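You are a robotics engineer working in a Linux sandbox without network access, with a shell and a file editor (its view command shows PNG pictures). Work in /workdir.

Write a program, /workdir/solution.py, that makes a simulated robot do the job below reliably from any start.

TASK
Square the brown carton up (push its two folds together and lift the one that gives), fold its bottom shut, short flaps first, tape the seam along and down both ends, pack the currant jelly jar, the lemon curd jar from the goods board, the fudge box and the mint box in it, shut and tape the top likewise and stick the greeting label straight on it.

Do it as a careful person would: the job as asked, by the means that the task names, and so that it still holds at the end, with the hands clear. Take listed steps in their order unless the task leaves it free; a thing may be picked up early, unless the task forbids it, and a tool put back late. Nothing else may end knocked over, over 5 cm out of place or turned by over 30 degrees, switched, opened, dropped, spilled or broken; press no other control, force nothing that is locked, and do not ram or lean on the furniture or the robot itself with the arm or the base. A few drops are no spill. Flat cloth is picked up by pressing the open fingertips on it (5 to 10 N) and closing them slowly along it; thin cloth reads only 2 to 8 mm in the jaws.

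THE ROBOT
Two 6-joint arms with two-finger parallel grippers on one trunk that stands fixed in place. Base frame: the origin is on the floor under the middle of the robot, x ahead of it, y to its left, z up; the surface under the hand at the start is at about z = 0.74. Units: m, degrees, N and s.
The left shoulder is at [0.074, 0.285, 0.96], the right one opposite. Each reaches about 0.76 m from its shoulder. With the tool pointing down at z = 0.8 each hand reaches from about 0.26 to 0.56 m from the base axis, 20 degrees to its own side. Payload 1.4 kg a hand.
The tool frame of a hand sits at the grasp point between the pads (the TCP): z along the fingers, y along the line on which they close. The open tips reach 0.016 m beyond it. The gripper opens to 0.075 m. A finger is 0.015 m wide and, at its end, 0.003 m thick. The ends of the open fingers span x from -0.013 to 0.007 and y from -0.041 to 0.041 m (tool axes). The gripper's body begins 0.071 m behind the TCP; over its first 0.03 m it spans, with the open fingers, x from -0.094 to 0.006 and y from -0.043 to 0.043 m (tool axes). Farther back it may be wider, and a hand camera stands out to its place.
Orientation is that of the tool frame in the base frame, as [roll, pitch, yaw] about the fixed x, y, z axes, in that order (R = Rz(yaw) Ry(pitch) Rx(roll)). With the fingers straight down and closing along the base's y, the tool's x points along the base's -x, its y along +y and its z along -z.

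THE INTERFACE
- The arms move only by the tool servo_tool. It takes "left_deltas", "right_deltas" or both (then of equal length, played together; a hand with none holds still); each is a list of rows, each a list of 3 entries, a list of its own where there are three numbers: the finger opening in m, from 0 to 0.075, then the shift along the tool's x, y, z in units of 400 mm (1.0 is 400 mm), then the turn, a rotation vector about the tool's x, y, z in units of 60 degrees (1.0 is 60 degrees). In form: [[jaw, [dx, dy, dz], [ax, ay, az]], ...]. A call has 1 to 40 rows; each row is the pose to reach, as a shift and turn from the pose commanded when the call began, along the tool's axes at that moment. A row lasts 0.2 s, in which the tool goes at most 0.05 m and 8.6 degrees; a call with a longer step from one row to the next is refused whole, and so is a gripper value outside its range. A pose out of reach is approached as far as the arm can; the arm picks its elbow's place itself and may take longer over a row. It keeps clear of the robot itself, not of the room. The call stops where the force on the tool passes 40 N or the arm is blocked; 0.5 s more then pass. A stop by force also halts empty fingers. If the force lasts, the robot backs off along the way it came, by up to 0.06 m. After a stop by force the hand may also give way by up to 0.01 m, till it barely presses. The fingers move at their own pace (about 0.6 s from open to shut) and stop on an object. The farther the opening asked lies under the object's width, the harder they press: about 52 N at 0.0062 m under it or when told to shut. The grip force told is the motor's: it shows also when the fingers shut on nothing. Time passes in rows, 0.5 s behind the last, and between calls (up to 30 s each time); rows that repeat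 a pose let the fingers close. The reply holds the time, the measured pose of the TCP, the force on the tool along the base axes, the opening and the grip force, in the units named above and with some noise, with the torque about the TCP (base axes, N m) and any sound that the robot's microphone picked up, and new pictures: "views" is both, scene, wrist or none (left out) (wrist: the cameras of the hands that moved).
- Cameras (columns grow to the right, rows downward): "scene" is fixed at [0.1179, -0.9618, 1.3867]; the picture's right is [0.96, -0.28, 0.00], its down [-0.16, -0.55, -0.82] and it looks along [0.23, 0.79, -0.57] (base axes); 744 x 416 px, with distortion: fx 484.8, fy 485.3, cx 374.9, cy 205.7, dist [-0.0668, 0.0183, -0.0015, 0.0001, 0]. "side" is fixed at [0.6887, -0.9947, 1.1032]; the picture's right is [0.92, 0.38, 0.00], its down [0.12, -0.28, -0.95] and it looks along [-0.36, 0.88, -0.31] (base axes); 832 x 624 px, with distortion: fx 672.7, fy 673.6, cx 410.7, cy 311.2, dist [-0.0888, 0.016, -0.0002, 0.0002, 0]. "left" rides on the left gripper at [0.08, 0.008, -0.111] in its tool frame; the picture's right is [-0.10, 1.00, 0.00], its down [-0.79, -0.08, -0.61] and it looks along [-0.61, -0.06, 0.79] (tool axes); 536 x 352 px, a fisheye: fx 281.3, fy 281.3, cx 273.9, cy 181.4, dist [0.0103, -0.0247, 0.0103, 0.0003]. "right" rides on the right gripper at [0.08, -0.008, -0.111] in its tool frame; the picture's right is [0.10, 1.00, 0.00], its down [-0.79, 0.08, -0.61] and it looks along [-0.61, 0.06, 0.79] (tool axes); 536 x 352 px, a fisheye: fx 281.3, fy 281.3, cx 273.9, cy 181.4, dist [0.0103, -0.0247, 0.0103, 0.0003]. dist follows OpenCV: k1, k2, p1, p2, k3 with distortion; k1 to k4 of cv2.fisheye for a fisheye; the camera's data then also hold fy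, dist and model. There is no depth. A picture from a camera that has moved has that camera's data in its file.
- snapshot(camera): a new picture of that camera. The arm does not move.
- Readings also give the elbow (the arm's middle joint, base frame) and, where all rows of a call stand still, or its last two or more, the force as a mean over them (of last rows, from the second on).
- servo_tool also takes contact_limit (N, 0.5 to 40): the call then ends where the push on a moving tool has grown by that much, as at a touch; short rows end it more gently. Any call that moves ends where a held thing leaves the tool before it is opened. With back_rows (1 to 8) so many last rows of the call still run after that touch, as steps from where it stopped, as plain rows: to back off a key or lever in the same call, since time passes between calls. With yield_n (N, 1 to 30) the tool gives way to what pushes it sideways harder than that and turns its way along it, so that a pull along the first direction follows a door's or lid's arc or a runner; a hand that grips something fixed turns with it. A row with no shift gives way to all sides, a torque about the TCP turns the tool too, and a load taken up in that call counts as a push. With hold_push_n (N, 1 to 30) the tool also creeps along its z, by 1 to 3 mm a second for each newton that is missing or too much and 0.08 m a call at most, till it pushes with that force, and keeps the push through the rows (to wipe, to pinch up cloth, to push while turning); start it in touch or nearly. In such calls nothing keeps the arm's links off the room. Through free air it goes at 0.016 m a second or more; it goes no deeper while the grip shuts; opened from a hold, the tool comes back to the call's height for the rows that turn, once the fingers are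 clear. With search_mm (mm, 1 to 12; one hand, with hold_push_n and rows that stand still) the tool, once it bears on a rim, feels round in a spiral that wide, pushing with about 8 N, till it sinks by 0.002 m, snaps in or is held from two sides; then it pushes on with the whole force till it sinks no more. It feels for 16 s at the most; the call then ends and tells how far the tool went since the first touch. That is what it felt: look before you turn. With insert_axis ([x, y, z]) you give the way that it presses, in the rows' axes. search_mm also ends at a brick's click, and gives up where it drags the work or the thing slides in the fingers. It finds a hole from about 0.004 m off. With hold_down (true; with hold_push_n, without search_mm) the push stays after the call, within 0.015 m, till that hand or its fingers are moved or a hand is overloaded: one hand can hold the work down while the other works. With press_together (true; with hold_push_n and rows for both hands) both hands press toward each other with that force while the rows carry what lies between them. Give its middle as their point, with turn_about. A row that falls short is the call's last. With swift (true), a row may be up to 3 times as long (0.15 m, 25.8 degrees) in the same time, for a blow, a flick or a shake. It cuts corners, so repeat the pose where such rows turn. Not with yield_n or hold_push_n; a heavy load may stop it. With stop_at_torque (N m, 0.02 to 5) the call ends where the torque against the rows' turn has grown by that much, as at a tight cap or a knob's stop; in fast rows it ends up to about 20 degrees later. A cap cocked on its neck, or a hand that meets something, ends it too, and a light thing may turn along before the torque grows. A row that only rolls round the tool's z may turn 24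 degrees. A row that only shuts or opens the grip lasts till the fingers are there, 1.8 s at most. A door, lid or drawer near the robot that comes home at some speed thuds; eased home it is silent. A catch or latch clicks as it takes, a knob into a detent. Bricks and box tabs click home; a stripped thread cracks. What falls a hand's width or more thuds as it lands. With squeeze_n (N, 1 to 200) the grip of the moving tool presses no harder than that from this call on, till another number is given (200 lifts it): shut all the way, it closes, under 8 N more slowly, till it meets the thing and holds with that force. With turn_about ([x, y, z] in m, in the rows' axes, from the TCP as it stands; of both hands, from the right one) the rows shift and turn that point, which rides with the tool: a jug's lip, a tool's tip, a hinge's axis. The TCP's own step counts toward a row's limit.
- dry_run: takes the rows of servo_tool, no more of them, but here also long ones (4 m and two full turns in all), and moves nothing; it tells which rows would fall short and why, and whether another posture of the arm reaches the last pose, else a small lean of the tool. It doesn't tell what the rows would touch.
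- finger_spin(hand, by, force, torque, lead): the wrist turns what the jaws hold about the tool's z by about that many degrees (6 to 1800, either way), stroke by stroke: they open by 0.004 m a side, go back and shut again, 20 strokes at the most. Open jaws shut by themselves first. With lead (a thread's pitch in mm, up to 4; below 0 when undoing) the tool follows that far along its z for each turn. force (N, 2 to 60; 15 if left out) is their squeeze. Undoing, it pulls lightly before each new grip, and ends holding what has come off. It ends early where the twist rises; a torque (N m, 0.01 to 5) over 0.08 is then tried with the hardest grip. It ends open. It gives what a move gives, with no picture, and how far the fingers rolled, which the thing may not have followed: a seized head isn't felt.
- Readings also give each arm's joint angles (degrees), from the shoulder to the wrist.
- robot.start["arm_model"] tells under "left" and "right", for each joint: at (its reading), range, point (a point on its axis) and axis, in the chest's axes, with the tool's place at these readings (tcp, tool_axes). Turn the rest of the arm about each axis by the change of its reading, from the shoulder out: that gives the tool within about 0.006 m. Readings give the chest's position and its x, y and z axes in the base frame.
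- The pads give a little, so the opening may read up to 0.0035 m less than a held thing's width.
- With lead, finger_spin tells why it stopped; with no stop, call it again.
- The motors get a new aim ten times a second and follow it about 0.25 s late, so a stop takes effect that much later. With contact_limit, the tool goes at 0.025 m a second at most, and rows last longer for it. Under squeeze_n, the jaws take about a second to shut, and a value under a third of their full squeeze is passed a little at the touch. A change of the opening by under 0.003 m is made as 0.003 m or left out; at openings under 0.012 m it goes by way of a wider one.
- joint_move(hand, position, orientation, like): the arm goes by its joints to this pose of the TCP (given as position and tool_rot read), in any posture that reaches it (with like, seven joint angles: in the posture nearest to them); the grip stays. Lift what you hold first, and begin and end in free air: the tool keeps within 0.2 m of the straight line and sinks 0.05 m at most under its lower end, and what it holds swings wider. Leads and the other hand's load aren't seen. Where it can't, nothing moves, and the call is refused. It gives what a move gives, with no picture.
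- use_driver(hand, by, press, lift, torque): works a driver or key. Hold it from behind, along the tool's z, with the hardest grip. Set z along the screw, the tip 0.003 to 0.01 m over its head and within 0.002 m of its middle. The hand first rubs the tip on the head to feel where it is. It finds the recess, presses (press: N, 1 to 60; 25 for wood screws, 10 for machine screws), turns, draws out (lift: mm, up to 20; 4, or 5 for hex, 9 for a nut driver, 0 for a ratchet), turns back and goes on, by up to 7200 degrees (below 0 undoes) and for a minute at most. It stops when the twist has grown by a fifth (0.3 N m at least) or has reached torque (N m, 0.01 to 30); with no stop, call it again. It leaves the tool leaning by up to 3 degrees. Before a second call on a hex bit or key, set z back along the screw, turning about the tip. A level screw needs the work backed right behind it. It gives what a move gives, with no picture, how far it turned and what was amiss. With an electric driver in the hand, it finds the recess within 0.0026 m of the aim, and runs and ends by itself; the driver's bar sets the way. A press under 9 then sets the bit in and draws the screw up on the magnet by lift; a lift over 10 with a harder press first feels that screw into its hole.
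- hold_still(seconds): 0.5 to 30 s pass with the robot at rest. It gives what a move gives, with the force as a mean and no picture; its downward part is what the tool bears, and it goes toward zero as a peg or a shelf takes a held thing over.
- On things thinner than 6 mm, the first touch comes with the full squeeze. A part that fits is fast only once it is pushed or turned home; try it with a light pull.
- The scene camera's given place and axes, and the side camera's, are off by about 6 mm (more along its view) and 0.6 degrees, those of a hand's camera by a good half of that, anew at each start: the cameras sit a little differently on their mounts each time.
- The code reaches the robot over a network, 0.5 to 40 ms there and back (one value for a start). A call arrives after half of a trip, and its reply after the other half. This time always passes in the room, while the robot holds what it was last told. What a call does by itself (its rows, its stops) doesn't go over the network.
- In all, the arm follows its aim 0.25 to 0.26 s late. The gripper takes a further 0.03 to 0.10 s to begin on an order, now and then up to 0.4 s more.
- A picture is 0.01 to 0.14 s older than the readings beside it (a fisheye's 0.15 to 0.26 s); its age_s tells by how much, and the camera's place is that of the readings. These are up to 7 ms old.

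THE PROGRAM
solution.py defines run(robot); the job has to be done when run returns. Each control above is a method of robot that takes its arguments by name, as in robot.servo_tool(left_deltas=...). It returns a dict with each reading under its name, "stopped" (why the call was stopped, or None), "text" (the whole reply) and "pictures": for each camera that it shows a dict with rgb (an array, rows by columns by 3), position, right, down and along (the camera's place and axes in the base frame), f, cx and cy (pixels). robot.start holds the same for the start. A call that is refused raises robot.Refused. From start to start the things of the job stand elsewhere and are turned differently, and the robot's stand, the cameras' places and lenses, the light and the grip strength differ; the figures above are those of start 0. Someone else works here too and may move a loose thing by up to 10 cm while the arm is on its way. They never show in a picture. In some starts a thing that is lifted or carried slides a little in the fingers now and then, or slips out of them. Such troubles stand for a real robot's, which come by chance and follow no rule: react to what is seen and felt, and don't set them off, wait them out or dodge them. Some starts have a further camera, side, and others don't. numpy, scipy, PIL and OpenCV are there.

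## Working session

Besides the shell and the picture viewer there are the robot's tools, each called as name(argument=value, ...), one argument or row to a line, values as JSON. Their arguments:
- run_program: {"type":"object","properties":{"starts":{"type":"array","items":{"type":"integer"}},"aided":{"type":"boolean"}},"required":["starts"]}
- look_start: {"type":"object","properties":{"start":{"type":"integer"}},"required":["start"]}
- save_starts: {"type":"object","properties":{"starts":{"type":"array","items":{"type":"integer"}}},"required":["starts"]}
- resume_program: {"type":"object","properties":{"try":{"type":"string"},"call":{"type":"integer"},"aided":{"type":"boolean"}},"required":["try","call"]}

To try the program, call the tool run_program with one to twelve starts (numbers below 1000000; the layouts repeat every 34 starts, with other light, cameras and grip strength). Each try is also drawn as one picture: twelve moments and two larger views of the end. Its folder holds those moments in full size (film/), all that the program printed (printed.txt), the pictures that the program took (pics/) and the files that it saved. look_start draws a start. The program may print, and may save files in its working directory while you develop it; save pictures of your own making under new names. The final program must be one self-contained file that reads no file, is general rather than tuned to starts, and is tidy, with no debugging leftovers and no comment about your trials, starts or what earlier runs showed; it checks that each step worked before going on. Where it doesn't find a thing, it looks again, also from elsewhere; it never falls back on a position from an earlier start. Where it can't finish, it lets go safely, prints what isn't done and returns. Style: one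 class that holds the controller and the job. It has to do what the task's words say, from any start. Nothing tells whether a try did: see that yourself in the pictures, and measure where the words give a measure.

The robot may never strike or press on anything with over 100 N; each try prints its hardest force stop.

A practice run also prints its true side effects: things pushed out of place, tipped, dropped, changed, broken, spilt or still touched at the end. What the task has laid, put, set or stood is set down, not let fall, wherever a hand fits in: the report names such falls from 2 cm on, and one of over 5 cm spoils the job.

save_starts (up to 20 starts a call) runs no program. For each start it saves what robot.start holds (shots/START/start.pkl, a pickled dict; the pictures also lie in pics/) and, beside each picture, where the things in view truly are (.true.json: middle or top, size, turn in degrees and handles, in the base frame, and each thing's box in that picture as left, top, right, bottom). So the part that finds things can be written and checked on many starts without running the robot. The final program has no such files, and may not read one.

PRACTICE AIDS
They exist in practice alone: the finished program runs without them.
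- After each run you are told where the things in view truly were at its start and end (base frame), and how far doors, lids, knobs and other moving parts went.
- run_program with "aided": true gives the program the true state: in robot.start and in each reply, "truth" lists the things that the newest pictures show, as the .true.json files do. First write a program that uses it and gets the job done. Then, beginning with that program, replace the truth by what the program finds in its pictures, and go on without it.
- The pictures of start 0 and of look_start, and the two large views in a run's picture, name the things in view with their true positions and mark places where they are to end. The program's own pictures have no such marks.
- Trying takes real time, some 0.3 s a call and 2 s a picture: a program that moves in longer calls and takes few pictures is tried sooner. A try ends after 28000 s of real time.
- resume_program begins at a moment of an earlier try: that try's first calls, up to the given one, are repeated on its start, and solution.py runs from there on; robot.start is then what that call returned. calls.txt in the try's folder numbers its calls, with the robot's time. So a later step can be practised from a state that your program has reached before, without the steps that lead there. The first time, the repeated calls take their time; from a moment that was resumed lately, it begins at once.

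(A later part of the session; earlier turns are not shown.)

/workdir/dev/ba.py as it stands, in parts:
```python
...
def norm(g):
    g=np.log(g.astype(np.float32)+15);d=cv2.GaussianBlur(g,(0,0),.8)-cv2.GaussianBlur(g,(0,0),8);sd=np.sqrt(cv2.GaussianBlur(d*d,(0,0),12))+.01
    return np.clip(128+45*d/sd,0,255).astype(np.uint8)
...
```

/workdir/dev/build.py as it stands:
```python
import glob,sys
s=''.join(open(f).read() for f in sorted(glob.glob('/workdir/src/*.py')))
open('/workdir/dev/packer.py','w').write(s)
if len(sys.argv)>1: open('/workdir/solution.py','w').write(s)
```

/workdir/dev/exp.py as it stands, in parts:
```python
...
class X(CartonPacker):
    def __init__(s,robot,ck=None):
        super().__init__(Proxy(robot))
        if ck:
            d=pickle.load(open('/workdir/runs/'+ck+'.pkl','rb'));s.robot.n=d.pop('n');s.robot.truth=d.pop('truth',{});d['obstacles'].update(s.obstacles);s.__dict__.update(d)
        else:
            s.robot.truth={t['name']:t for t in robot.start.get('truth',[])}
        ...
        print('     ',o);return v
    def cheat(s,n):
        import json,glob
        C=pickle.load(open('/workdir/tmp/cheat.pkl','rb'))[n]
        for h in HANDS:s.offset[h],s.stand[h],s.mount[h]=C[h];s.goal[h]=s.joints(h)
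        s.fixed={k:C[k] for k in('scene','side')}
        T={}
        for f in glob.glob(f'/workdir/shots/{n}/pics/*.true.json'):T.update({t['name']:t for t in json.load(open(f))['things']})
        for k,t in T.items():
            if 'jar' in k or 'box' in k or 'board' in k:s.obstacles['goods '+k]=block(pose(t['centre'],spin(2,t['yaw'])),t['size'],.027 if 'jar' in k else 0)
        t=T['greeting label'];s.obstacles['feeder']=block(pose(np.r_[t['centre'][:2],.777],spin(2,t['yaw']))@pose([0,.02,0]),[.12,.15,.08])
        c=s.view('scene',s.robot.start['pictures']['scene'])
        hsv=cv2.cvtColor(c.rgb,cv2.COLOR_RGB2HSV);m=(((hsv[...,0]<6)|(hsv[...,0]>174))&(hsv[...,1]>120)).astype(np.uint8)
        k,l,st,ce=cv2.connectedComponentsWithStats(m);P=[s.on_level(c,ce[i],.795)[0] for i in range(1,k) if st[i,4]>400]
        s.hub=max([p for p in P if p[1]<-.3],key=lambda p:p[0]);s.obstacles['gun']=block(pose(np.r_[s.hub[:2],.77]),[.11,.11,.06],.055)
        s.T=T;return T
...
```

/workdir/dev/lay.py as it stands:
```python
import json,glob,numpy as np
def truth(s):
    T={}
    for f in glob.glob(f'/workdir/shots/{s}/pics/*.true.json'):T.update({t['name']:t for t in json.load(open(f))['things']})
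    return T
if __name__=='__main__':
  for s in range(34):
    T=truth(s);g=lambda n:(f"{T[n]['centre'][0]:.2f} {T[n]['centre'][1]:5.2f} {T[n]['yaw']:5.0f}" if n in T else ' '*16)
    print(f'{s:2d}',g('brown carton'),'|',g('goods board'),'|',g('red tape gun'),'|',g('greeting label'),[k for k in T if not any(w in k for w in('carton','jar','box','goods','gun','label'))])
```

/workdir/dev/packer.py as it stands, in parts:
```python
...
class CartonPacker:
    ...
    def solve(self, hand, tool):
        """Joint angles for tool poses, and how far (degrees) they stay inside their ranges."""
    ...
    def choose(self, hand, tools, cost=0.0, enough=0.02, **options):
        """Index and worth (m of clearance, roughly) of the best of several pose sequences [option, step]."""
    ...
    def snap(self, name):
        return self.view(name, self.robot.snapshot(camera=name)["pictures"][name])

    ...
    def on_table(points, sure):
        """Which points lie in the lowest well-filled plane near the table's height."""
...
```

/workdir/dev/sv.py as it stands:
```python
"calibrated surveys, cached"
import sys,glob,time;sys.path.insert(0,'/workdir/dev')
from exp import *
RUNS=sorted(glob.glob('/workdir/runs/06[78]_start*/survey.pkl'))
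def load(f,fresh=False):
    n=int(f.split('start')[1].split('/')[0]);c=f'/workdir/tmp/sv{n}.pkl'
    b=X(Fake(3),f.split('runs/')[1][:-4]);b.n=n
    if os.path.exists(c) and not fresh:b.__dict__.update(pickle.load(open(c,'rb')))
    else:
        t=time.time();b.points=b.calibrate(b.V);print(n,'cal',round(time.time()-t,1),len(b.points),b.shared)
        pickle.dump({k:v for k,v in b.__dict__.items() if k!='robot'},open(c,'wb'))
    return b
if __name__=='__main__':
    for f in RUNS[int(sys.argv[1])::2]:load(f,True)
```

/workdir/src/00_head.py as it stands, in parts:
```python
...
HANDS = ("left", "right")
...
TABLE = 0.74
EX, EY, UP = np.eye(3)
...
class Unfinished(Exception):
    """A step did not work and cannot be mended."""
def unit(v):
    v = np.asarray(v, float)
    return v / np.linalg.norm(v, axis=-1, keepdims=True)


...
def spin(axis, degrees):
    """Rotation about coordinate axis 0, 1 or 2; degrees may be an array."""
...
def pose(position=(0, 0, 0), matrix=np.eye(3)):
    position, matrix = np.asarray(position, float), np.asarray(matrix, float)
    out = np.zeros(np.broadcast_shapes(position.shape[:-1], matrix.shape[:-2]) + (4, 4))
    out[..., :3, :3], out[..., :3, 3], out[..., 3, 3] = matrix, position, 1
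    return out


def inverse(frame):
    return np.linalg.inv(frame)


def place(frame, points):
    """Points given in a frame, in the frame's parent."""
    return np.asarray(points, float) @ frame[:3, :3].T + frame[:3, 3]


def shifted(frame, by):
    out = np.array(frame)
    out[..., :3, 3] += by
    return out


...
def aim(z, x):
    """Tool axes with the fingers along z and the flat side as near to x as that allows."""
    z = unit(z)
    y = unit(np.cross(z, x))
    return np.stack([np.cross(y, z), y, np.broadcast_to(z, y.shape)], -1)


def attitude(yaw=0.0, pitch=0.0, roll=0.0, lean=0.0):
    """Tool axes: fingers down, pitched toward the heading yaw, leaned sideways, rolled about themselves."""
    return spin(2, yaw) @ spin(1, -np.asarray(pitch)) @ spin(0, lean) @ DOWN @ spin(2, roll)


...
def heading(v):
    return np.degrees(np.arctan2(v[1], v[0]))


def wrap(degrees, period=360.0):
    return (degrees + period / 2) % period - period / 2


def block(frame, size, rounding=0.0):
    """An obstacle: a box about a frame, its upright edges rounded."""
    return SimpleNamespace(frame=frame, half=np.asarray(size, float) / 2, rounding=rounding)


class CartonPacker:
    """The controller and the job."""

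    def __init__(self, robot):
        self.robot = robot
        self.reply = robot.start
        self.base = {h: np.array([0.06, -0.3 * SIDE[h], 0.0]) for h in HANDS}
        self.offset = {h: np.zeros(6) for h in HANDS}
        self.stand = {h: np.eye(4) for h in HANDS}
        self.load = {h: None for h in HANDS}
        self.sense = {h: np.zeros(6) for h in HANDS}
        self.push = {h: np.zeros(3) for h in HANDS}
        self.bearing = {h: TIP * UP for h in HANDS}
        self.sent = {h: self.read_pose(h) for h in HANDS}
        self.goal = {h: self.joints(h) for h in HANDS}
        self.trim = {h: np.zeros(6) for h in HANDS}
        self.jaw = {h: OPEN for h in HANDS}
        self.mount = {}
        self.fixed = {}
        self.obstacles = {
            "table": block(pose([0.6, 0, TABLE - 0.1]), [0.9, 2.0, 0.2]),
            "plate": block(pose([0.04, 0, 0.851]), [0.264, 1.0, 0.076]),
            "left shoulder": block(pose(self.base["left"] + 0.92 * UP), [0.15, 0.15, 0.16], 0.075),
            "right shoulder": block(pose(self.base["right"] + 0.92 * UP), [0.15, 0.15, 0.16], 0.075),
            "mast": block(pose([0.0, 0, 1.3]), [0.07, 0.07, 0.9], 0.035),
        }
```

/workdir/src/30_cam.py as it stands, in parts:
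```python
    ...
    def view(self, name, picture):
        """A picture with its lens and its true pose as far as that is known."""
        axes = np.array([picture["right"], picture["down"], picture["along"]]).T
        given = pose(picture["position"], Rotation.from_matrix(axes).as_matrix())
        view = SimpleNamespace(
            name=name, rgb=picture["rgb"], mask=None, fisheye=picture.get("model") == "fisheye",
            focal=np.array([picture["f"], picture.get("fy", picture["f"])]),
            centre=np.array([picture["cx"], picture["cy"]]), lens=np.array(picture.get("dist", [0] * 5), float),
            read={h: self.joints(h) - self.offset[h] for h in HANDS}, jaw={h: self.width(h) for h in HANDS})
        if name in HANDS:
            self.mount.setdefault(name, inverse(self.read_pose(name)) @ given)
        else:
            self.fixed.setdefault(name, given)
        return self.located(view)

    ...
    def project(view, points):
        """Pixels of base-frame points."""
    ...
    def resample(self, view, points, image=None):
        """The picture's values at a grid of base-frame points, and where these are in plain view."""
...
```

```bash
cd /workdir; cat > src/50_fit.py <<'E'

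    # ------------------------------------------------------------------ matching shapes to pictures

    @staticmethod
    def tones(rgb):
        """Redness, blueness and lightness of colours, on a log scale."""
        return np.log(rgb.astype(np.float32) + 10) @ np.float32([[1, 0, 0], [-1, -1, 1], [0, 1, 0]])

    def slopes(self, rgb):
        """Colour gradients as complex numbers (down the rows + i along them), in units of the picture's grain."""
        tones = cv2.GaussianBlur(self.tones(rgb) * np.float32([1.5, 1.5, 1]), (0, 0), 0.9)
        slopes = cv2.Sobel(tones, -1, 0, 1) + np.complex64(1j) * cv2.Sobel(tones, -1, 1, 0)
        return slopes / (2 * np.median(np.linalg.norm(slopes[::3, ::3], axis=-1)) + 0.004)

    @staticmethod
    def edge_field(slopes, floor=1.0):
        """Strength and doubled direction of the edges, much the same for faint and for strong ones."""
        field = (slopes ** 2).sum(-1) / (cv2.GaussianBlur((np.abs(slopes) ** 2).sum(-1), (0, 0), 2.5) + floor)
        field = np.dstack([field.real, field.imag]).astype(np.float32)
        return field - cv2.GaussianBlur(field, (0, 0), 8)

    @staticmethod
    def outline(parts, spacing=0.006):
        """Points and directions along the edges of boxes and the upper rims of round parts."""
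        points, ways = [], []
        for part in parts:
            half = part.half
            if part.rounding:
                axes = spin(2, np.linspace(0, 360, int(9 * half[0] / spacing) + 6, endpoint=False))
                lines = [(axes @ (half * [1, 0, 1]), axes[..., 1])]
            else:
                lines = []
                for axis, signs in itertools.product(np.flatnonzero(half > 0.005), [(1, 1), (1, -1), (-1, 1), (-1, -1)]):
                    count, way = int(2 * half[axis] / spacing), np.eye(3)[axis]
                    along = ((np.arange(count) + 0.5) * 2 / count - 1)[:, None] * way
                    lines.append((half * (np.insert(signs, axis, 0) + along), np.tile(way, (count, 1))))
            points += [place(part.frame, line) for line, _ in lines]
            ways += [way @ part.frame[:3, :3].T for _, way in lines]
        return np.vstack(points), np.vstack(ways)

    @staticmethod
    def in_sight(eye, points, solids):
        """Which points have no solid between them and the eye."""
        free = np.ones(len(points), bool)
        for solid in solids:
            start = (points - solid.frame[:3, 3]) @ solid.frame[:3, :3]
            way = (eye - points) @ solid.frame[:3, :3] + 1e-12
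            half = solid.half - 0.0002 - np.array([0.3, 0.3, 0]) * solid.rounding
            times = np.array([(-half - start) / way, (half - start) / way])
            enter, leave = times.min(0).max(1), times.max(0).min(1)
            free &= (enter > leave) | (leave < 0) | (enter > 1)
        return free

    def sighted(self, view, points, ways, solids):
        """Which edge points a picture shows, and the doubled direction across each edge there."""
        uv = self.project(view, points)
        along = (self.project(view, points + 0.001 * ways) - uv) @ [1j, 1]
        seen = self.resample(view, points[None])[1][0] & self.in_sight(view.frame[:3, 3], points, solids)
        seen &= np.abs(along) * np.linalg.norm(points - view.frame[:3, 3], axis=1) > 0.0003 * view.focal[0]
        across = -(along[seen] / np.abs(along[seen])) ** 2
        return seen, np.c_[across.real, across.imag]

    def support(self, view, points, across, blur=0.0):
        """How well edge points [option, point] lie on a picture's edges, blurred by so many metres."""
        if not view.fields:
            view.fields[0] = self.edge_field(self.slopes(view.rgb))
        width = round(blur * view.focal[0] / np.linalg.norm(points[0].mean(0) - view.frame[:3, 3]))
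        if width not in view.fields:
            view.fields[width] = cv2.GaussianBlur(view.fields[0], (0, 0), width) * np.hypot(1, width / 1.3)
        values, seen = self.resample(view, points, view.fields[width])
        return (values * across).sum(-1) * seen

    def occluders(self, name):
        return [box for key, box in self.obstacles.items() if not key.startswith((name, "table", "leaflet"))]

    def match(self, views, name, parts, frame, reach=0.012, turn=6.0):
        """Slide and turn a shape until its edges lie on those in the pictures: its frame and how well it fits."""
        steps = np.array(list(itertools.product(range(-3, 4), range(-3, 4), range(-3, 4) if turn else [0]))) / 3
        while True:
            local, ways = self.outline(parts, 0.006 if reach < 0.006 else 0.012)
            options = pose(frame[:3, 3] + steps * [reach, reach, 0], spin(2, steps[:, 2] * turn) @ frame[:3, :3])
            solids = self.posed(parts, frame) + self.occluders(name)
            total, count = np.zeros(len(steps)), 0
            for view in views:
                seen, across = self.sighted(view, place(frame, local), ways @ frame[:3, :3].T, solids)
                if seen.any():
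                    points = local[seen] @ np.swapaxes(options[:, :3, :3], 1, 2) + options[:, None, :3, 3]
                    total += self.support(view, points, across, reach / 4).sum(1)
                    count += seen.sum()
            frame = options[np.argmax(total - 1e-6 * np.abs(steps).sum(1))]
            if reach < 0.0015:
                return frame, total.max() / (count + 0.1 * len(local))
            reach, turn = reach / 2.5, turn / 2.5

    @staticmethod
    def posed(parts, frame):
        return [block(frame @ part.frame, 2 * part.half, part.rounding) for part in parts]

    def level_field(self, views, points):
        """The edges that all pictures agree on at a level grid of points."""
        total, weights = 0, 0.5
        for view in views:
            rgb, seen = self.resample(view, points)
            steep = unit(view.frame[:3, 3] - points)[..., 2]
            weight = cv2.erode(np.float32(seen * np.clip(3 * steep - 1, 0, 1)), np.ones((5, 5)))[..., None]
            if weight.any():
                tones = cv2.GaussianBlur(self.tones(rgb) * np.float32([1.5, 1.5, 1]), (0, 0), 0.7)
                slopes = cv2.Sobel(tones, -1, 0, 1) + np.complex64(1j) * cv2.Sobel(tones, -1, 1, 0)
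                total = total + weight * slopes / np.hypot(np.linalg.norm(slopes, axis=-1, keepdims=True), 0.15)
                weights = weights + weight
        return self.edge_field(total / weights + np.zeros(points.shape), 0.03)

    def likely_places(self, views, parts, frame, reach, turns):
        """Frames within reach of a given one at which a shape's top outline is seen, the likeliest first."""
        points, ways = self.outline(self.posed(parts, frame), 0.002)
        top = (points[:, 2] > points[:, 2].max() - 0.013) & (np.abs(ways[:, 2]) < 0.2)
        top &= self.in_sight(frame[:3, 3] + 50 * UP, points, self.posed(parts, frame))
        level, points, ways = points[top, 2].mean(), (points[top] - frame[:3, 3]) @ [1, 1j, 0], ways[top] @ [1, 1j, 0]
        step = 0.002
        half = int(np.abs(points).max() / step) + 3
        far = np.broadcast_to(reach, 2) + half * step
        grid = self.grid(pose(np.r_[frame[:2, 3], level]), (-far[0], far[0]), (-far[1], far[1]), step)
        field = cv2.GaussianBlur(self.level_field(views, grid), (0, 0), 0.8)
        angles = np.arange(-turns, turns + 0.01, 2.5 * np.degrees(1 / half))
        scores = []
        for turn in np.exp(1j * np.radians(angles)):
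            at, across = points * turn / step + half * (1 + 1j), -(ways * turn) ** 2 / len(points)
            pattern = np.zeros((2 * half + 1, 2 * half + 1, 2), np.float32)
            np.add.at(pattern, (np.rint(at.real).astype(int), np.rint(at.imag).astype(int)), np.c_[across.real, across.imag])
            scores.append(cv2.matchTemplate(field, pattern, cv2.TM_CCORR))
        best, which = np.max(scores, 0), np.argmax(scores, 0)
        peaks = sorted(zip(*np.nonzero(best >= cv2.dilate(best, np.ones((9, 9))))), key=lambda at: -best[at])[:25]
        return [(pose(np.r_[grid[i + half, j + half, :2], frame[2, 3]], spin(2, angles[which[i, j]]) @ frame[:3, :3]),
                 best[i, j]) for i, j in peaks]

    def hue_share(self, views, frame, hues):
        """For points (in a frame) that should each have some hue: the least share of pictures that agree."""
        shares = [1.0]
        for hue, point in hues:
            points, agree = self.grid(pose(place(frame, point)), (-0.005, 0.006), (-0.005, 0.006), 0.005), [[0] * 3]
            for view in views:
                rgb, seen = self.resample(view, points)
                agree.append((self.tones(rgb[seen]) - self.wood[view.name]) @ HUES[hue] > 1)
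            shares.append(np.concatenate(agree).mean())
        return min(shares)
E
python3 - <<'E'
import re
p='/workdir/src/30_cam.py';s=open(p).read()
s=s.replace('rgb=picture["rgb"], mask=None,','rgb=picture["rgb"], mask=None, fields={},')
open(p,'w').write(s)
p='/workdir/src/00_head.py';s=open(p).read()
s=s.replace('''class CartonPacker:''','''def brick(centre, size):
    return block(pose(centre), size)


def disc(centre, diameter, height):
    return block(pose(centre), [diameter, diameter, height], diameter / 2)


# A colour has a hue where its tones, less those of the table's wood, give over 1 with these weights.
HUES = {"red": (3.3, 0, 0), "yellow": (0, -2.5, 0), "green": (-2.5, -1.5, 0), "blue": (-0.8, 1.6, 0),
        "white": (0, 1.5, 3)}
JAR = [disc([0, 0, 0.036], 0.053, 0.072)]
BOX = [brick([0, 0, 0.021], [0.05, 0.07, 0.042]), brick([0, 0, 0.0418], [0.042, 0.034, 0.0006])]
BOARD = 0.008

# Each thing's parts about the middle of its foot, points of a telling hue, and the turn that leaves it alike.
SHAPES = {
    "tape gun": ([disc([0, 0, 0.029], 0.108, 0.052), disc([0, 0, 0.029], 0.074, 0.053),
                  disc([0.103, -0.058, 0.029], 0.026, 0.054), brick([-0.128, -0.02, 0.029], [0.128, 0.02, 0.034])],
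                 [("red", (0.022, 0, 0.055)), ("red", (-0.022, 0, 0.055)), ("red", (-0.13, -0.02, 0.04))], 360),
    "label": ([brick([0, 0, 0.0745], [0.114, 0.076, 0.001]), brick([0.046, 0, 0.0745], [0.022, 0.076, 0.001])],
              [("red", (0.046, 0.03, 0.075)), ("white", (0.028, 0, 0.075)), ("white", (-0.032, 0, 0.075))], 360),
    "fudge box": (BOX, [("green", (0, 0.026, 0.04)), ("green", (0, -0.026, 0.04))], 180),
    "mint box": (BOX, [("blue", (0, 0.026, 0.04)), ("blue", (0, -0.026, 0.04))], 180),
    "currant jelly jar": (JAR, [("red", (0, 0, 0.03))], 0),
    "lemon curd jar": (JAR, [("yellow", (0, 0, 0.03))], 0),
    "goods board": ([brick([0, 0, BOARD / 2], [0.18, 0.18, BOARD])], [], 90),
}
GOODS = ("currant jelly jar", "lemon curd jar", "fudge box", "mint box")

# The carton's frame: x along the seam toward the right wall, y toward the front wall, z toward the top.
LENGTH, WIDTH, HEIGHT, CARD, FLAP = 0.21, 0.15, 0.101, 0.0035, 0.076
HINGE = {"left": 0.047, "right": 0.047, "front": 0.0515, "back": 0.0515}
ENDS = {"bottom": -1, "top": 1}
FLAT = 88.0


class CartonPacker:''')
open(p,'w').write(s)
E
cat > src/60_see.py <<'E'

    # ------------------------------------------------------------------ the carton's shape

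    @staticmethod
    def wall(side, shear):
        """A wall's frame (x along it, y outward, z toward the top) in the carton's, and its length."""
        sign, slant = 1 if side in ("front", "right") else -1, spin(2, shear)
        if side in ("front", "back"):
            middle, out, length = sign * WIDTH / 2 * slant[:, 1], sign * EY, LENGTH
        else:
            middle, out, length = sign * LENGTH / 2 * EX, sign * slant[:, 0], WIDTH
        return pose(middle + CARD / 2 * out, np.stack([np.cross(out, UP), out, UP], 1)), length

    def flap(self, end, side, angle, shear):
        """A flap's frame (x along its hinge, y outward, z toward its rim) in the carton's."""
        wall = self.wall(side, shear)[0] @ pose(matrix=spin(1, 90 - 90 * ENDS[end]))
        return wall @ pose(HINGE[side] * UP, spin(0, angle))

    def plates(self, shear, bends):
        """The carton's walls and flaps by name, in its own frame."""
        plates = {}
        for side in HINGE:
            wall, length = self.wall(side, shear)
            plates[side] = block(wall, [length, CARD, 2 * HINGE[side]])
            for end in ENDS:
                middle = self.flap(end, side, bends[end, side], shear) @ pose(FLAP / 2 * UP)
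                plates[f"{end} {side}"] = block(middle, [length - 0.004, CARD, FLAP])
        return plates
E
cat > tmp/o.py <<'E'
import sys;sys.path.insert(0,'/workdir/dev')
from sv import *
np.set_printoptions(precision=1)
TN={'tape gun':'red tape gun','label':'greeting label'}
def tru(b,name):
    t=b.T[TN.get(name,name)];F=pose(t['centre'],spin(2,t['yaw']))
    return F@{'tape gun':pose([.0333,.006,0]),'label':pose(matrix=spin(2,90)),'brown carton':pose([.075,0,0],spin(0,-90))}.get(name,np.eye(4))
for f in RUNS[int(sys.argv[1])::2]:
    b=load(f);V=[v for v in b.V if v.name in HANDS]
    for v in V:v.fields={}
    P=b.grid(pose(.74*UP),(.3,.7),(-.6,.3),.01)
    b.wood={h:np.median(np.vstack([b.tones(im[ok]) for im,ok in(b.resample(v,P) for v in V if v.name==h)]),0) for h in HANDS}
    flat=(list(b.plates(FLAT,{k:0 for k in itertools.product(ENDS,HINGE)}).values()),[],360)
    for name,(parts,hues,per) in {**SHAPES,'brown carton':flat}.items():
        t=time.time();F=pose([.5,-.15,.748 if name in GOODS else .7461 if 'carton' in name else .74],spin(0,-90*('carton' in name)))
        C=b.likely_places(V,parts,F,(.35,.6),per/2);t1=time.time()-t
        S=[(s,b.hue_share(V,F,hues)) for F,s in C];o=np.argsort([-s*min(h+.02,.4) for s,h in S])
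        F,q=b.match(V,name,parts,C[o[0]][0],.005,2*(per>0));G=tru(b,name)
        print(b.n,f'{name[:7]:7}',' '.join(f'{S[i][0]:.2f}/{S[i][1]:.2f}' for i in o[:2]),f'#{o[0]} q{q:.2f}',(F-G)[:2,3]*1e3,round(wrap(heading(F[:3,0])-heading(G[:3,0]),per or 1e-9),1),f'{t1:.1f} {time.time()-t:.1f}')
E
(python3 -W ignore tmp/o.py 0 > tmp/a.txt & sleep 1; python3 -W ignore tmp/o.py 1 >tmp/b.txt; wait); head -24 tmp/a.txt; echo; cat tmp/a.txt tmp/b.txt | grep brown
```

```text
AttributeError: 'dict' object has no attribute 'radians'

The above exception was the direct cause of the following exception:

Traceback (most recent call last):
  File "/workdir/tmp/o.py", line 13, in <module>
    flat=(list(b.plates(FLAT,{k:0 for k in itertools.product(ENDS,HINGE)}).values()),[],360)
               ~~~~~~~~^^^^^^^^^^^^^^^^^^^^^^^^^^^^^^^^^^^^^^^^^^^^^^^^^^^
  File "/workdir/dev/exp.py", line 97, in plates
    for name,(F,L) in s.sides(B,shear).items():
                      ~~~~~~~^^^^^^^^^
  File "/workdir/dev/exp.py", line 91, in sides
    d=spin(2,shear)@EY;out={}
      ~~~~^^^^^^^^^
  File "/workdir/dev/packer.py", line 65, in spin
    a = np.radians(degrees)
TypeError: loop of ufunc does not support argument 0 of type dict which has no callable radians method
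AttributeError: 'dict' object has no attribute 'radians'

The above exception was the direct cause of the following exception:

Traceback (most recent call last):
  File "/workdir/tmp/o.py", line 13, in <module>
    flat=(list(b.plates(FLAT,{k:0 for k in itertools.product(ENDS,HINGE)}).values()),[],360)
               ~~~~~~~~^^^^^^^^^^^^^^^^^^^^^^^^^^^^^^^^^^^^^^^^^^^^^^^^^^^
  File "/workdir/dev/exp.py", line 97, in plates
    for name,(F,L) in s.sides(B,shear).items():
                      ~~~~~~~^^^^^^^^^
  File "/workdir/dev/exp.py", line 91, in sides
    d=spin(2,shear)@EY;out={}
      ~~~~^^^^^^^^^
  File "/workdir/dev/packer.py", line 65, in spin
    a = np.radians(degrees)
TypeError: loop of ufunc does not support argument 0 of type dict which has no callable radians method
```

```bash
cd /workdir; cp dev/exp.py dev/exp_old.py; python3 - <<'E'
s=open('/workdir/dev/exp.py').read()
s=s[:s.index('    def cheat(s,n):')]
s=s.replace("d['obstacles'].update(s.obstacles);","")
open('/workdir/dev/exp.py','w').write(s)
E
(python3 -W ignore tmp/o.py 0 > tmp/a.txt & sleep 1; python3 -W ignore tmp/o.py 1 >tmp/b.txt; wait); head -24 tmp/a.txt; echo; cat tmp/a.txt tmp/b.txt | grep brown
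```

```text
0 tape gu 0.59/0.92 0.24/0.30 #0 q0.84 [1.5 1.9] 0.3 10.4 11.0
0 label   0.77/0.00 0.57/0.00 #0 q1.44 [  5.7 -12. ] 179.2 4.4 4.9
0 fudge b 0.74/0.85 0.72/0.00 #0 q1.04 [ 8.7 -8. ] -1.0 2.2 2.4
0 mint bo 0.72/0.94 0.35/0.15 #1 q1.13 [ 7.  -7.3] -1.3 2.0 2.2
0 currant 0.75/0.49 0.50/0.31 #0 q0.79 [ 8.3 -9.3] -0.0 1.2 1.3
0 lemon c 0.74/0.69 0.50/0.86 #1 q0.82 [ 6.4 -8.1] -0.0 1.3 1.3
0 goods b 0.54/1.00 0.53/1.00 #0 q0.12 [ 25.8 176.4] -26.8 2.7 3.0
0 brown c 0.65/1.00 0.45/1.00 #0 q0.32 [ 5.2 -6.3] -0.4 12.1 14.4
2 tape gu 0.59/0.92 0.23/0.17 #0 q0.83 [-3.8  9.8] 0.8 10.1 10.8
2 label   0.74/0.00 0.66/0.00 #0 q1.54 [-7. -2.] 179.9 4.2 4.6
2 fudge b 0.79/0.79 0.78/0.00 #0 q1.00 [-4.7 -3.3] 0.1 2.1 2.4
2 mint bo 0.78/0.81 0.79/0.00 #1 q1.10 [-4.  -2.4] -0.2 1.9 2.1
2 currant 0.93/0.49 0.58/0.24 #0 q0.62 [-7.7 -3.7] -0.0 1.3 1.3
2 lemon c 0.89/0.75 0.58/0.68 #1 q0.75 [-6.3 -0.1] -0.0 1.2 1.3
2 goods b 0.54/1.00 0.50/1.00 #0 q0.31 [  21.6 -485.7] -7.5 2.6 2.8
2 brown c 0.65/1.00 0.47/1.00 #0 q0.36 [-2.3  2.9] -0.0 11.6 14.1
40 tape gu 0.59/0.95 0.25/0.00 #0 q0.80 [-2.7  9.2] 1.3 9.9 10.5
40 label   0.83/0.00 0.58/0.00 #0 q1.39 [-8.4 -4.7] -179.6 4.0 4.4
40 fudge b 0.78/0.75 0.79/0.00 #1 q1.03 [-3.7 -4. ] -0.4 1.9 2.2
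40 mint bo 0.79/0.85 0.50/0.03 #0 q1.07 [-5.  -4.3] -0.4 2.0 2.2
40 currant 0.77/0.21 0.50/0.33 #1 q0.59 [-4.6 -7.2] 0.0 1.1 1.2
40 lemon c 0.93/0.43 0.50/0.93 #0 q0.63 [-8.7 -7. ] 0.0 1.2 1.3
40 goods b 0.58/1.00 0.55/1.00 #0 q0.12 [-38.3 165.4] -14.0 2.8 3.0
40 brown c 0.62/1.00 0.46/1.00 #0 q0.37 [-0.5  0.5] 0.6 11.3 13.4

0 brown c 0.65/1.00 0.45/1.00 #0 q0.32 [ 5.2 -6.3] -0.4 12.1 14.4
2 brown c 0.65/1.00 0.47/1.00 #0 q0.36 [-2.3  2.9] -0.0 11.6 14.1
40 brown c 0.62/1.00 0.46/1.00 #0 q0.37 [-0.5  0.5] 0.6 11.3 13.4
52 brown c 0.49/1.00 0.38/1.00 #0 q0.30 [-0.8  1.6] -1.2 11.8 14.0
61 brown c 0.55/1.00 0.41/1.00 #0 q0.30 [-2.6 -2.3] 0.9 11.2 12.5
1 brown c 0.64/1.00 0.45/1.00 #0 q0.33 [-1.2  5. ] 0.7 12.2 14.6
3 brown c 0.55/1.00 0.41/1.00 #0 q0.36 [ 2.4 -0.2] -0.4 11.5 14.1
44 brown c 0.61/1.00 0.43/1.00 #0 q0.37 [-2.1  3.6] 0.4 11.8 13.8
57 brown c 0.53/1.00 0.38/1.00 #0 q0.35 [-2.7  7. ] -0.1 12.4 15.2
66 brown c 0.58/1.00 0.38/1.00 #0 q0.36 [ 8.4 -5.8] -0.2 11.3 13.5
```

```bash
cd /workdir; python3 - <<'E'
import sys,json,glob
sys.path.insert(0,'dev')
from lay import truth
for s in range(34):
    t=truth(s).get('leaflet')
    if t:print(s,{k:v for k,v in t.items() if k!='box'})
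E
cat > tmp/o.py <<'E'
import sys;sys.path.insert(0,'/workdir/dev')
from sv import *
np.set_printoptions(precision=2)
for f in RUNS:
    b=load(f);V=[v for v in b.V if v.name in HANDS]
    P=b.grid(pose(.74*UP),(.3,.7),(-.6,.3),.01)
    b.wood={h:np.median(np.vstack([b.tones(im[ok]) for im,ok in(b.resample(v,P) for v in V if v.name==h)]),0) for h in HANDS}
    o=[]
    for n in GOODS[:2]:
        F=b.match(V if [v.__dict__.update(fields={}) for v in V] else 0,n,JAR,pose(np.r_[b.T[n]['centre'][:2],.748]),.015,0)[0]
        for hue in('red','yellow'):o.append(np.array([b.hue_share(V,F,[(hue,(0,0,z))]) for z in(.01,.025,.04,.072)]))
    p=b.points;p=p[(p[:,2]>.76)&(p[:,2]<1.05)&(p[:,0]>.5)&(p[:,0]<1.05)&(abs(p[:,1]+.3)<.35)]
    rng=np.random.default_rng(0);best=None
    for k in range(500):
        a=p[rng.choice(len(p),3,False)];n=unit(np.cross(a[1]-a[0],a[2]-a[0]));m=abs((p-a[0])@n)<.003
        if best is None or m.sum()>best[0].sum():best=m,n*-np.sign(n[0])
    m,n=best;q=p[m];y=unit(np.cross(n,UP))
    print(b.n,*o,'|',m.sum(),len(p),round(np.degrees(np.arcsin(n[2]))),np.ptp(q@y).round(2),q[:,2].min().round(2),q[:,2].max().round(2))
E
python3 -W ignore tmp/o.py | sed 's/0\./\./g'
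```

```text
0 [.34 .46 .28 .  ] [.08 .14 .26 .15] [. . . .] [.6  .74 .55 .05] | 450 607 30 .55 .76 1.0
1 [.41 .6  .3  .  ] [.05 .17 .5  .1 ] [. . . .] [.6  .64 .59 .13] | 252 302 30 .34 .76 1.0
2 [.19 .39 .41 .  ] [.04 .13 .23 .  ] [. . . .] [.41 .74 .6  .  ] | 364 450 30 .38 .76 1.0
3 [.48 .43 .32 .  ] [.07 .19 .27 .  ] [. . . .] [.54 .45 .46 .01] | 393 459 30 .38 .76 1.0
40 [.26 .25 .11 .  ] [.14 .13 .19 .03] [. . . .] [.42 .41 .48 .08] | 382 434 30 .38 .76 1.0
44 [.5  .44 .32 .  ] [.05 .12 .21 .03] [. . . .] [.41 .53 .6  .04] | 344 427 30 .39 .76 1.0
52 [.44 .37 .09 .  ] [.09 .2  .21 .05] [. . . .] [.48 .57 .44 .11] | 314 363 30 .37 .76 1.0
57 [.62 .52 .34 .  ] [.12 .23 .16 .02] [. . . .] [.7  .63 .55 .12] | 348 406 30 .38 .76 1.0
61 [.62 .53 .27 .  ] [.08 .16 .25 .04] [.04 .   .   .  ] [.65 .57 .44 .01] | 357 409 30 .38 .76 1.0
66 [.21 .3  .56 .  ] [.02 .02 .07 .11] [. . . .] [.34 .35 .77 .08] | 360 429 30 .35 .76 1.0
```

```bash
cd /workdir; grep -h "\[2[01][0-9]\]" runs/052_start3/printed.txt | grep -i "rip\b" | head -3; grep -h "snap" runs/05[0-3]_start3/printed.txt | head -3
python3 - <<'E'
p='/workdir/src/00_head.py';s=open(p).read()
a=s.index('# Each thing\'s parts about');b=s.index('GOODS = (')
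s=s[:a]+'''# Each thing's parts about the middle of its foot, points of a telling hue, and the turn that leaves it alike.
SHAPES = {
    "tape gun": ([disc([0, 0, 0.029], 0.108, 0.052), disc([0, 0, 0.029], 0.074, 0.053),
                  disc([0.103, -0.058, 0.029], 0.026, 0.054), brick([-0.128, -0.02, 0.029], [0.128, 0.02, 0.034])],
                 [("red", (0.022, 0, 0.055)), ("red", (-0.022, 0, 0.055)), ("red", (-0.13, -0.02, 0.04))], 360),
    "label": ([brick([0, 0, 0.0745], [0.114, 0.076, 0.001])],
              [("red", (0.047, 0.031, 0.075)), ("white", (0.028, 0, 0.075)), ("white", (-0.032, 0, 0.075))], 180),
    "fudge box": (BOX, [("green", (0, 0.026, 0.04)), ("green", (0, -0.026, 0.04))], 180),
    "mint box": (BOX, [("blue", (0, 0.026, 0.04)), ("blue", (0, -0.026, 0.04))], 180),
    "currant jelly jar": (JAR, [("red", (0, 0, 0.02))], 0),
    "lemon curd jar": (JAR, [("yellow", (0, 0, 0.025))], 0),
    "goods board": ([brick([0, 0, BOARD / 2], [0.18, 0.18, BOARD])], [], 90),
}
'''+s[b:]
s=s.replace('''        self.fixed = {}
''','''        self.fixed = {}
        self.wood = {}
        self.at = {}
        self.shear = FLAT
        self.bends = {key: 0.0 for key in itertools.product(ENDS, HINGE)}
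''')
open(p,'w').write(s)
p='/workdir/src/50_fit.py';s=open(p).read()
s=s.replace("        step = 0.002\n","        step = max(0.002, np.abs(points).max() / 65)\n")
s=s.replace('''    def match(self, views, name, parts, frame, reach=0.012, turn=6.0):
        """Slide and turn a shape until its edges lie on those in the pictures: its frame and how well it fits."""
''','''    def match(self, views, name, parts, frame, reach=0.012, turn=6.0, plane=np.eye(3)):
        """Slide and turn a shape in a plane until its edges lie on the pictures': its frame and how well it fits."""
''').replace('''pose(frame[:3, 3] + steps * [reach, reach, 0], spin(2, steps[:, 2] * turn) @ frame[:3, :3])''','''pose(frame[:3, 3] + steps * [reach, reach, 0] @ plane.T,
                           plane @ spin(2, steps[:, 2] * turn) @ plane.T @ frame[:3, :3])''')
open(p,'w').write(s)
E
cat > src/55_scene.py <<'E'

    # ------------------------------------------------------------------ the things on the table

    def parts(self, name):
        return list(self.plates(self.shear, self.bends).values()) if name == "carton" else SHAPES[name][0]

    def forget(self, name):
        """A thing that is in the hand, or gone, is no obstacle."""
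        self.obstacles = {key: box for key, box in self.obstacles.items() if not key.startswith(name)}

    def note(self, name, frame):
        """Record where a thing stands."""
        self.forget(name)
        self.at[name] = frame
        parts = self.plates(self.shear, self.bends) if name == "carton" else dict(enumerate(self.parts(name)))
        if name == "tape gun":
            parts["frame"] = block(pose([0.06, -0.035, 0.029], spin(2, -25)), [0.12, 0.05, 0.058])
        if name == "label":
            self.obstacles["feeder"] = block(frame @ pose([0.0255, 0, 0.037]), [0.118, 0.12, 0.074])
        self.obstacles.update(zip((f"{name} {key}" for key in parts), self.posed(parts.values(), frame)))

    def search(self, views, name, frame, reach, turns=None):
        """The best place for a thing within reach of a frame, or None where the pictures do not show it."""
        parts, hues, period = SHAPES.get(name, (self.parts(name), [], 360))
        places = self.likely_places(views, parts, frame, reach, period / 2 if turns is None else turns)
        if name == "label":
            places += [(at @ pose(matrix=spin(2, 180)), score) for at, score in places]
        taken = [at[:2, 3] for other, at in self.at.items() if other not in (name, "carton", "goods board")]
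        rated = [(score ** 2 * min(share + 0.1, 0.4), at) for at, score in places
                 if all(np.linalg.norm(at[:2, 3] - spot) > 0.045 for spot in taken)
                 for share in [self.hue_share(views, at, hues)] if share > 0.1]
        return max(rated, key=lambda pair: pair[0])[1] if rated else None

    def confirm(self, views, name, frame, reach=0.012):
        """A thing's exact frame if it stands within reach of the given one, else None."""
        if frame is None:
            return None
        parts, hues, period = SHAPES[name]
        frame, fit = self.match(views, name, parts, frame, reach, 500 * reach * (period > 0))
        return frame if fit > 0.35 and self.hue_share(views, frame, hues) > 0.1 else None

    def take_stock(self, views, points):
        """Find the table's edge, the leaflet and all the things of the job."""
        wood = self.grid(pose(TABLE * UP), (0.35, 0.65), (-0.6, 0.3), 0.01)
        for hand in HANDS:
            samples = [self.resample(view, wood) for view in views if view.name == hand]
            self.wood[hand] = np.median(np.vstack([self.tones(rgb[seen]) for rgb, seen in samples]), 0)
        nearest = np.sort(points[self.on_table(points, True), 0])[2]
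        rim = self.grid(pose(TABLE * UP), (nearest - 0.07, nearest + 0.03), (-0.6, 0.2), 0.003)
        self.edge = rim[self.level_field(views, rim)[2:-6, :, 0].mean(1).argmax() + 2, 0, 0]
        self.obstacles["table"] = brick([self.edge + 0.5, 0, TABLE - 0.1], [1.0, 2.0, 0.2])
        self.note_leaflet(points)
        for name in ("tape gun", "label", "fudge box", "mint box", "currant jelly jar", "lemon curd jar", "carton"):
            start = pose([0.5, -0.15, TABLE + BOARD * (name in GOODS)])
            if name == "carton":
                start = self.lying(start)
            for spot in (None, (0.4, 0.15), (0.4, -0.4), (0.6, 0.1), (0.55, -0.25), (0.3, -0.1)):
                if spot:
                    views = views + [self.lookout("left" if spot[1] > -0.15 else "right", np.r_[spot, TABLE])]
                frame = self.search(views, name, start, (0.35, 0.6))
                frame = self.size_up(views, frame) if name == "carton" else self.confirm(views, name, frame, 0.005)
                if frame is not None:
                    self.note(name, frame)
                    break
            else:
                raise Unfinished(f"the {name} is not found")
        middle = pose(np.r_[np.mean([self.at[name][:2, 3] for name in GOODS], 0), TABLE], self.at["mint box"][:3, :3])
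        self.note("goods board", self.match(views, "goods board", self.parts("goods board"), middle, 0.008, 3)[0])

    def note_leaflet(self, points):
        """The leaflet is the largest leaning plane among the points above the table."""
        points = points[(np.abs(points - [0.75, -0.3, TABLE + 0.17]) < [0.3, 0.4, 0.15]).all(1)]
        if len(points) < 30:
            return
        a, b, c = points[np.random.default_rng(0).integers(len(points), size=(3, 500))]
        normals = unit(np.cross(b - a, c - a) + 1e-9 * UP)
        inside = (np.abs(((points - a[:, None]) * normals[:, None]).sum(-1)) < 0.003) & (np.abs(normals[:, 2:]) < 0.8)
        points = points[inside[inside.sum(1).argmax()]]
        normal = np.linalg.svd(points - points.mean(0))[2][2]
        face = pose(points.mean(0), aim(normal * np.sign(normal[2]), UP))
        low, high = np.percentile(place(inverse(face), points)[:, 1], [3, 97])
        middle = [(TABLE + 0.12 - face[2, 3]) / face[2, 0], (low + high) / 2, -0.05]
        self.obstacles["leaflet"] = block(face @ pose(middle), [0.38, max(high - low + 0.12, 0.47), 0.1])

    def lookout(self, hand, target, distance=0.3, steepness=60, earlier=()):
        """Take a picture of a point from a clear posture, as unlike the earlier ones as can be."""
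        azimuth = heading(target - self.base[hand])
        axes = attitude(*np.meshgrid(azimuth + np.arange(-75, 76, 15), np.arange(-45, 61, 15),
                                     np.arange(-120, 121, 30))).reshape(-1, 3, 3)
        sight = np.tile(axes @ spin(1, -20)[:, 2], (2, 1))
        away = np.repeat([distance, 1.25 * distance], len(axes))
        eyes = target - away[:, None] * sight
        tools = pose(eyes - np.tile(axes @ self.mount[hand][:3, 3], (2, 1)), np.tile(axes, (2, 1, 1)))
        effort = np.abs(self.solve(hand, tools)[0] - self.goal[hand]).max(1)
        cost = (np.degrees(np.arcsin(-sight[:, 2])) - steepness) ** 2 / 40000 + 0.1 * (away - distance) + 0.004 * effort
        for view in earlier:
            cost = cost + 0.05 * np.maximum(sight @ unit(target - view.frame[:3, 3]) - 0.6, 0)
        best = self.choose(hand, tools[:, None], cost, enough=0.045, jaw=0)[0]
        self.go(hand, tools[best], 0, hold=2)
        return self.snap(hand)

    def locate(self, name, hand):
        """Look a thing up afresh; it may have been moved."""
        views, last = [], self.at[name]
        for attempt in range(5):
            spot = last[:3, 3] + 0.04 * UP - (0.04 * last[:3, 0] if name == "tape gun" else 0)
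            views.append(self.lookout(hand, spot, 0.24 + 0.05 * min(attempt, 2), earlier=views))
            frame = self.confirm(views, name, last)
            if frame is None and attempt:
                levels = {last[2, 3]} | ({TABLE, TABLE + BOARD} if name in GOODS else set())
                found = [self.search(views, name, shifted(last, (z - last[2, 3]) * UP), 0.1 + 0.03 * attempt)
                         for z in levels]
                frame = next((f for f in (self.confirm(views, name, at, 0.008) for at in found) if f is not None), None)
            if frame is not None:
                self.note(name, frame)
                return frame
        raise Unfinished(f"the {name} is not found again")
E
cat >> src/60_see.py <<'E'

    def lying(self, frame, shear=FLAT):
        """The carton's frame when it lies on its front wall, with the seam along a frame's x."""
        height = TABLE + CARD + WIDTH / 2 * np.cos(np.radians(shear))
        return pose(np.r_[frame[:2, 3], height], spin(2, heading(frame[:3, 0])) @ spin(0, -90))

    def agreement(self, views, parts, others=(), blur=0.001):
        """How much of the outline of some parts the pictures show."""
        points, ways = self.outline(parts)
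        total = 0.0
        for view in views:
            seen, across = self.sighted(view, points, ways, list(parts) + list(others) + self.occluders("carton"))
            if seen.any():
                total += (self.support(view, points[None, seen], across, blur) - 0.1).sum()
        return total

    def size_up(self, views, frame, reach=0.005):
        if frame is None:
            return None
        frame, fit = self.match(views, "carton", self.parts("carton"), frame, reach, 400 * reach)
        return frame if fit > 0.18 else None
E
cat > tmp/o.py <<'E'
import sys;sys.path.insert(0,'/workdir/dev')
from sv import *
np.set_printoptions(precision=1)
TN={'tape gun':'red tape gun','label':'greeting label','carton':'brown carton'}
def tru(b,name):
    t=b.T[TN.get(name,name)];F=pose(t['centre'],spin(2,t['yaw']))
    return F@{'tape gun':pose([.0333,.006,0]),'label':pose(matrix=spin(2,90)),'carton':pose([.075,0,0],spin(0,-90))}.get(name,np.eye(4))
for f in RUNS[int(sys.argv[1])::2]:
    b=load(f);V=[v for v in b.V if v.name in HANDS]
    for v in V:v.fields={}
    t=time.time();b.take_stock(V,b.points)
    A=np.array([b.at[n][:2,3]@[1,1j] for n in b.at]);B=np.array([tru(b,n)[:2,3]@[1,1j] for n in b.at])
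    k=np.polyfit(B,A,1);r=(A-np.polyval(k,B))*1e3;g=np.degrees(np.angle(k[0]))
    print(b.n,f'{time.time()-t:.0f}s edge {b.edge:.3f} sc {abs(k[0]):.3f} rot {g:.1f}',' '.join(f"{n[:3]} {e.real:.0f},{e.imag:.0f},{wrap(heading(b.at[n][:3,0])-heading(tru(b,n)[:3,0])-g,360 if 'jar' not in n and 'bo' not in n else 90)*('jar' not in n):.0f}" for n,e in zip(b.at,r)),(b.obstacles['leaflet'].frame[:3,3]*100).round(),b.obstacles['leaflet'].half[1].round(2))
    pickle.dump(dict(edge=b.edge,leaflet=b.obstacles['leaflet']),open(f'/workdir/tmp/room{b.n%34}.pkl','wb'))
E
(python3 -W ignore tmp/o.py 0 > tmp/a.txt & sleep 1; python3 -W ignore tmp/o.py 1 >tmp/b.txt; wait); cat tmp/a.txt tmp/b.txt
```

```text
   [203] None ['heard: rip']
   [204] None ['heard: rip']
   [206] None ['heard: rip']
   [155] None ['heard: snap, rip']
   [230] None ['heard: snap']
0 21s edge 0.193 sc 0.986 rot -0.4 tap -0,2,1 lab 2,-2,-0 fud -0,0,-0 min -1,0,-1 cur 0,0,-0 lem -0,0,-0 car 1,-3,0 goo -1,1,-1 [ 70. -31.  83.] 0.24
2 29s edge 0.268 sc 0.983 rot 0.3 tap -0,1,0 lab 1,-1,-0 fud -0,1,-0 min -0,-0,-0 cur -2,-0,-0 lem -1,2,-0 car 1,-1,-0 goo 2,-1,-1 [ 87. -26.  83.] 0.24
40 29s edge 0.179 sc 0.979 rot 0.5 tap -1,0,1 lab 1,-1,-0 fud -0,1,-1 min 0,1,-0 cur -1,-0,-0 lem -3,-0,-0 car 1,-1,0 goo 3,-0,-1 [ 76. -18.  84.] 0.24
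52 27s edge 0.180 sc 0.982 rot 0.4 tap 0,1,3 lab 1,-1,-1 fud -1,-0,-1 min 0,1,-1 cur -1,0,-0 lem -0,-2,-0 car -0,-1,-2 goo 1,3,-1 [ 76. -14.  84.] 0.24
61 26s edge 0.217 sc 0.980 rot 0.4 tap -1,2,1 lab 2,-1,-1 fud 1,-0,-1 min 0,0,-1 cur -3,3,-0 lem -3,-2,-0 car 2,-2,0 goo 2,-0,-1 [ 78. -19.  83.] 0.24
1 21s edge 0.266 sc 0.981 rot 0.2 tap -1,1,1 lab 0,-0,-1 fud 1,-0,0 min 0,0,-1 cur -2,0,-0 lem -2,1,-0 car 2,-3,0 goo 1,1,0 [ 88. -11.  84.] 0.24
3 25s edge 0.272 sc 0.985 rot -0.3 tap 1,0,2 lab -0,-3,-1 fud -0,-1,0 min 0,-1,-0 cur -2,1,0 lem -3,4,0 car 2,-1,-0 goo 2,-0,0 [ 85. -25.  84.] 0.24
44 27s edge 0.317 sc 0.981 rot 0.3 tap -1,2,1 lab 0,-1,-0 fud 0,0,-1 min 1,0,-0 cur -4,3,-0 lem -1,-1,-0 car 2,-3,0 goo 2,-1,-1 [ 90. -29.  83.] 0.24
57 28s edge 0.269 sc 0.981 rot 0.3 tap -0,1,1 lab 2,-1,-1 fud 1,-1,0 min -0,-0,0 cur -2,0,-0 lem -3,2,-0 car 1,-0,-1 goo 2,-2,0 [ 85. -22.  84.] 0.24
66 27s edge 0.275 sc 0.980 rot -0.1 tap -1,0,3 lab 0,-1,0 fud 1,1,0 min 1,1,-0 cur -1,-0,-0 lem -3,-1,-0 car 1,-2,-0 goo 2,2,0 [ 83. -10.  83.] 0.24
```

```bash
cd /workdir; cat > tmp/o2.py <<'E'
import sys;sys.path.insert(0,'/workdir/dev')
from sv import *
np.set_printoptions(precision=2)
for f in RUNS[int(sys.argv[1])::2]:
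    b=load(f);V=[v for v in b.V if v.name in HANDS]
    for v in V:v.fields={}
    t=b.T['brown carton'];F=b.lying(pose(t['centre'],spin(2,t['yaw']))@pose([.075,0,0]));P=b.parts('carton')
    F=b.match(V,'carton',P,F,.015,3)[0];S=np.arange(.965,1.006,.005);q=[]
    for s in S:
        Q=[block(pose(p.frame[:3,3]*s,p.frame[:3,:3]),2*p.half*s) for p in P];q.append(b.match(V,'carton',Q,F,.003,.6)[1])
    i=np.argmax(q);k=np.polyfit(S[max(i-2,0):i+3],q[max(i-2,0):i+3],2)
    x=b.fit;print(b.n,round(-k[1]/2/k[0],4),np.array(q),'L',x[:6].round(1),x[12:15].round(1),'R',x[18:24].round(1),x[30:33].round(1),'jit',(x[-6*len(b.V):]**2).mean().round(2))
E
(python3 -W ignore tmp/o2.py 0 > tmp/a.txt & sleep 1; python3 -W ignore tmp/o2.py 1 >tmp/b.txt; wait); cat tmp/a.txt tmp/b.txt | sed 's/0\./\./g;s/  */ /g'
```

```text
0 .9841 [.29 .32 .34 .35 .36 .35 .32 .32 .31] L [ .5 .4 1.7 -1. .3 -.7] [.3 . .7] R [-.2 -.4 1.4 -.5 .4 -.2] [-.6 1.1 -.9] jit .34
2 .977 [.34 .37 .38 .37 .36 .37 .37 .36 .34] L [ .1 -.6 1.9 -.1 .3 .2] [ 1.5 -.1 .7] R [-.2 . 2.6 -. -.7 .4] [-.6 .7 -.1] jit .35
40 .9825 [.33 .36 .38 .4 .4 .38 .38 .37 .34] L [-.3 -.4 1.1 -. -.6 .3] [-.8 .4 .3] R [ .4 -.2 2. .6 .7 -.3] [ .2 .4 -.2] jit .34
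52 .9811 [.35 .37 .42 .45 .43 .4 .36 .34 .34] L [.2 .2 1.5 .6 . .1] [ .4 .1 -.7] R [ .2 -1. 1.3 -. .3 .6] [-.4 -.5 .8] jit .37
61 .9874 [.29 .31 .31 .31 .31 .31 .31 .3 .28] L [ .1 .2 1.5 -.6 .3 -.3] [ . .3 -.4] R [ .6 -.5 1.9 1. 1.2 -.2] [-.4 .1 -.4] jit .43
1 .9766 [.32 .35 .35 .35 .34 .33 .33 .33 .31] L [-.1 .4 .3 .2 -.1 -.6] [-.6 -.9 .6] R [-.2 -.8 1.7 -.2 -.7 .5] [1.8 .2 .1] jit .38
3 .993 [.31 .33 .35 .36 .36 .37 .38 .36 .34] L [-.2 -.5 1.2 -1.6 -.6 -.6] [ 1.2 -. .1] R [-.1 -.1 1.7 .3 .2 -1.9] [-.2 -.5 .7] jit .37
44 .9734 [.37 .4 .39 .38 .39 .39 .39 .37 .35] L [ .3 -. .8 -.1 .7 -.6] [ .1 -.2 .4] R [ .1 -.4 1.5 1. .4 .3] [-.8 1.6 .4] jit .4
57 .9866 [.35 .36 .36 .37 .38 .38 .37 .35 .33] L [ .2 -.4 1.8 .1 .5 .1] [-1. . 1.2] R [-.2 -.5 1.7 .6 -.6 -. ] [ .5 -. .5] jit .34
66 .9825 [.33 .35 .38 .4 .39 .38 .38 .36 .33] L [-. -.6 1.3 -1.7 -.4 .3] [.4 .7 2.8] R [-.2 -.5 .8 -.8 .1 -1. ] [-.8 .7 .7] jit .49
```

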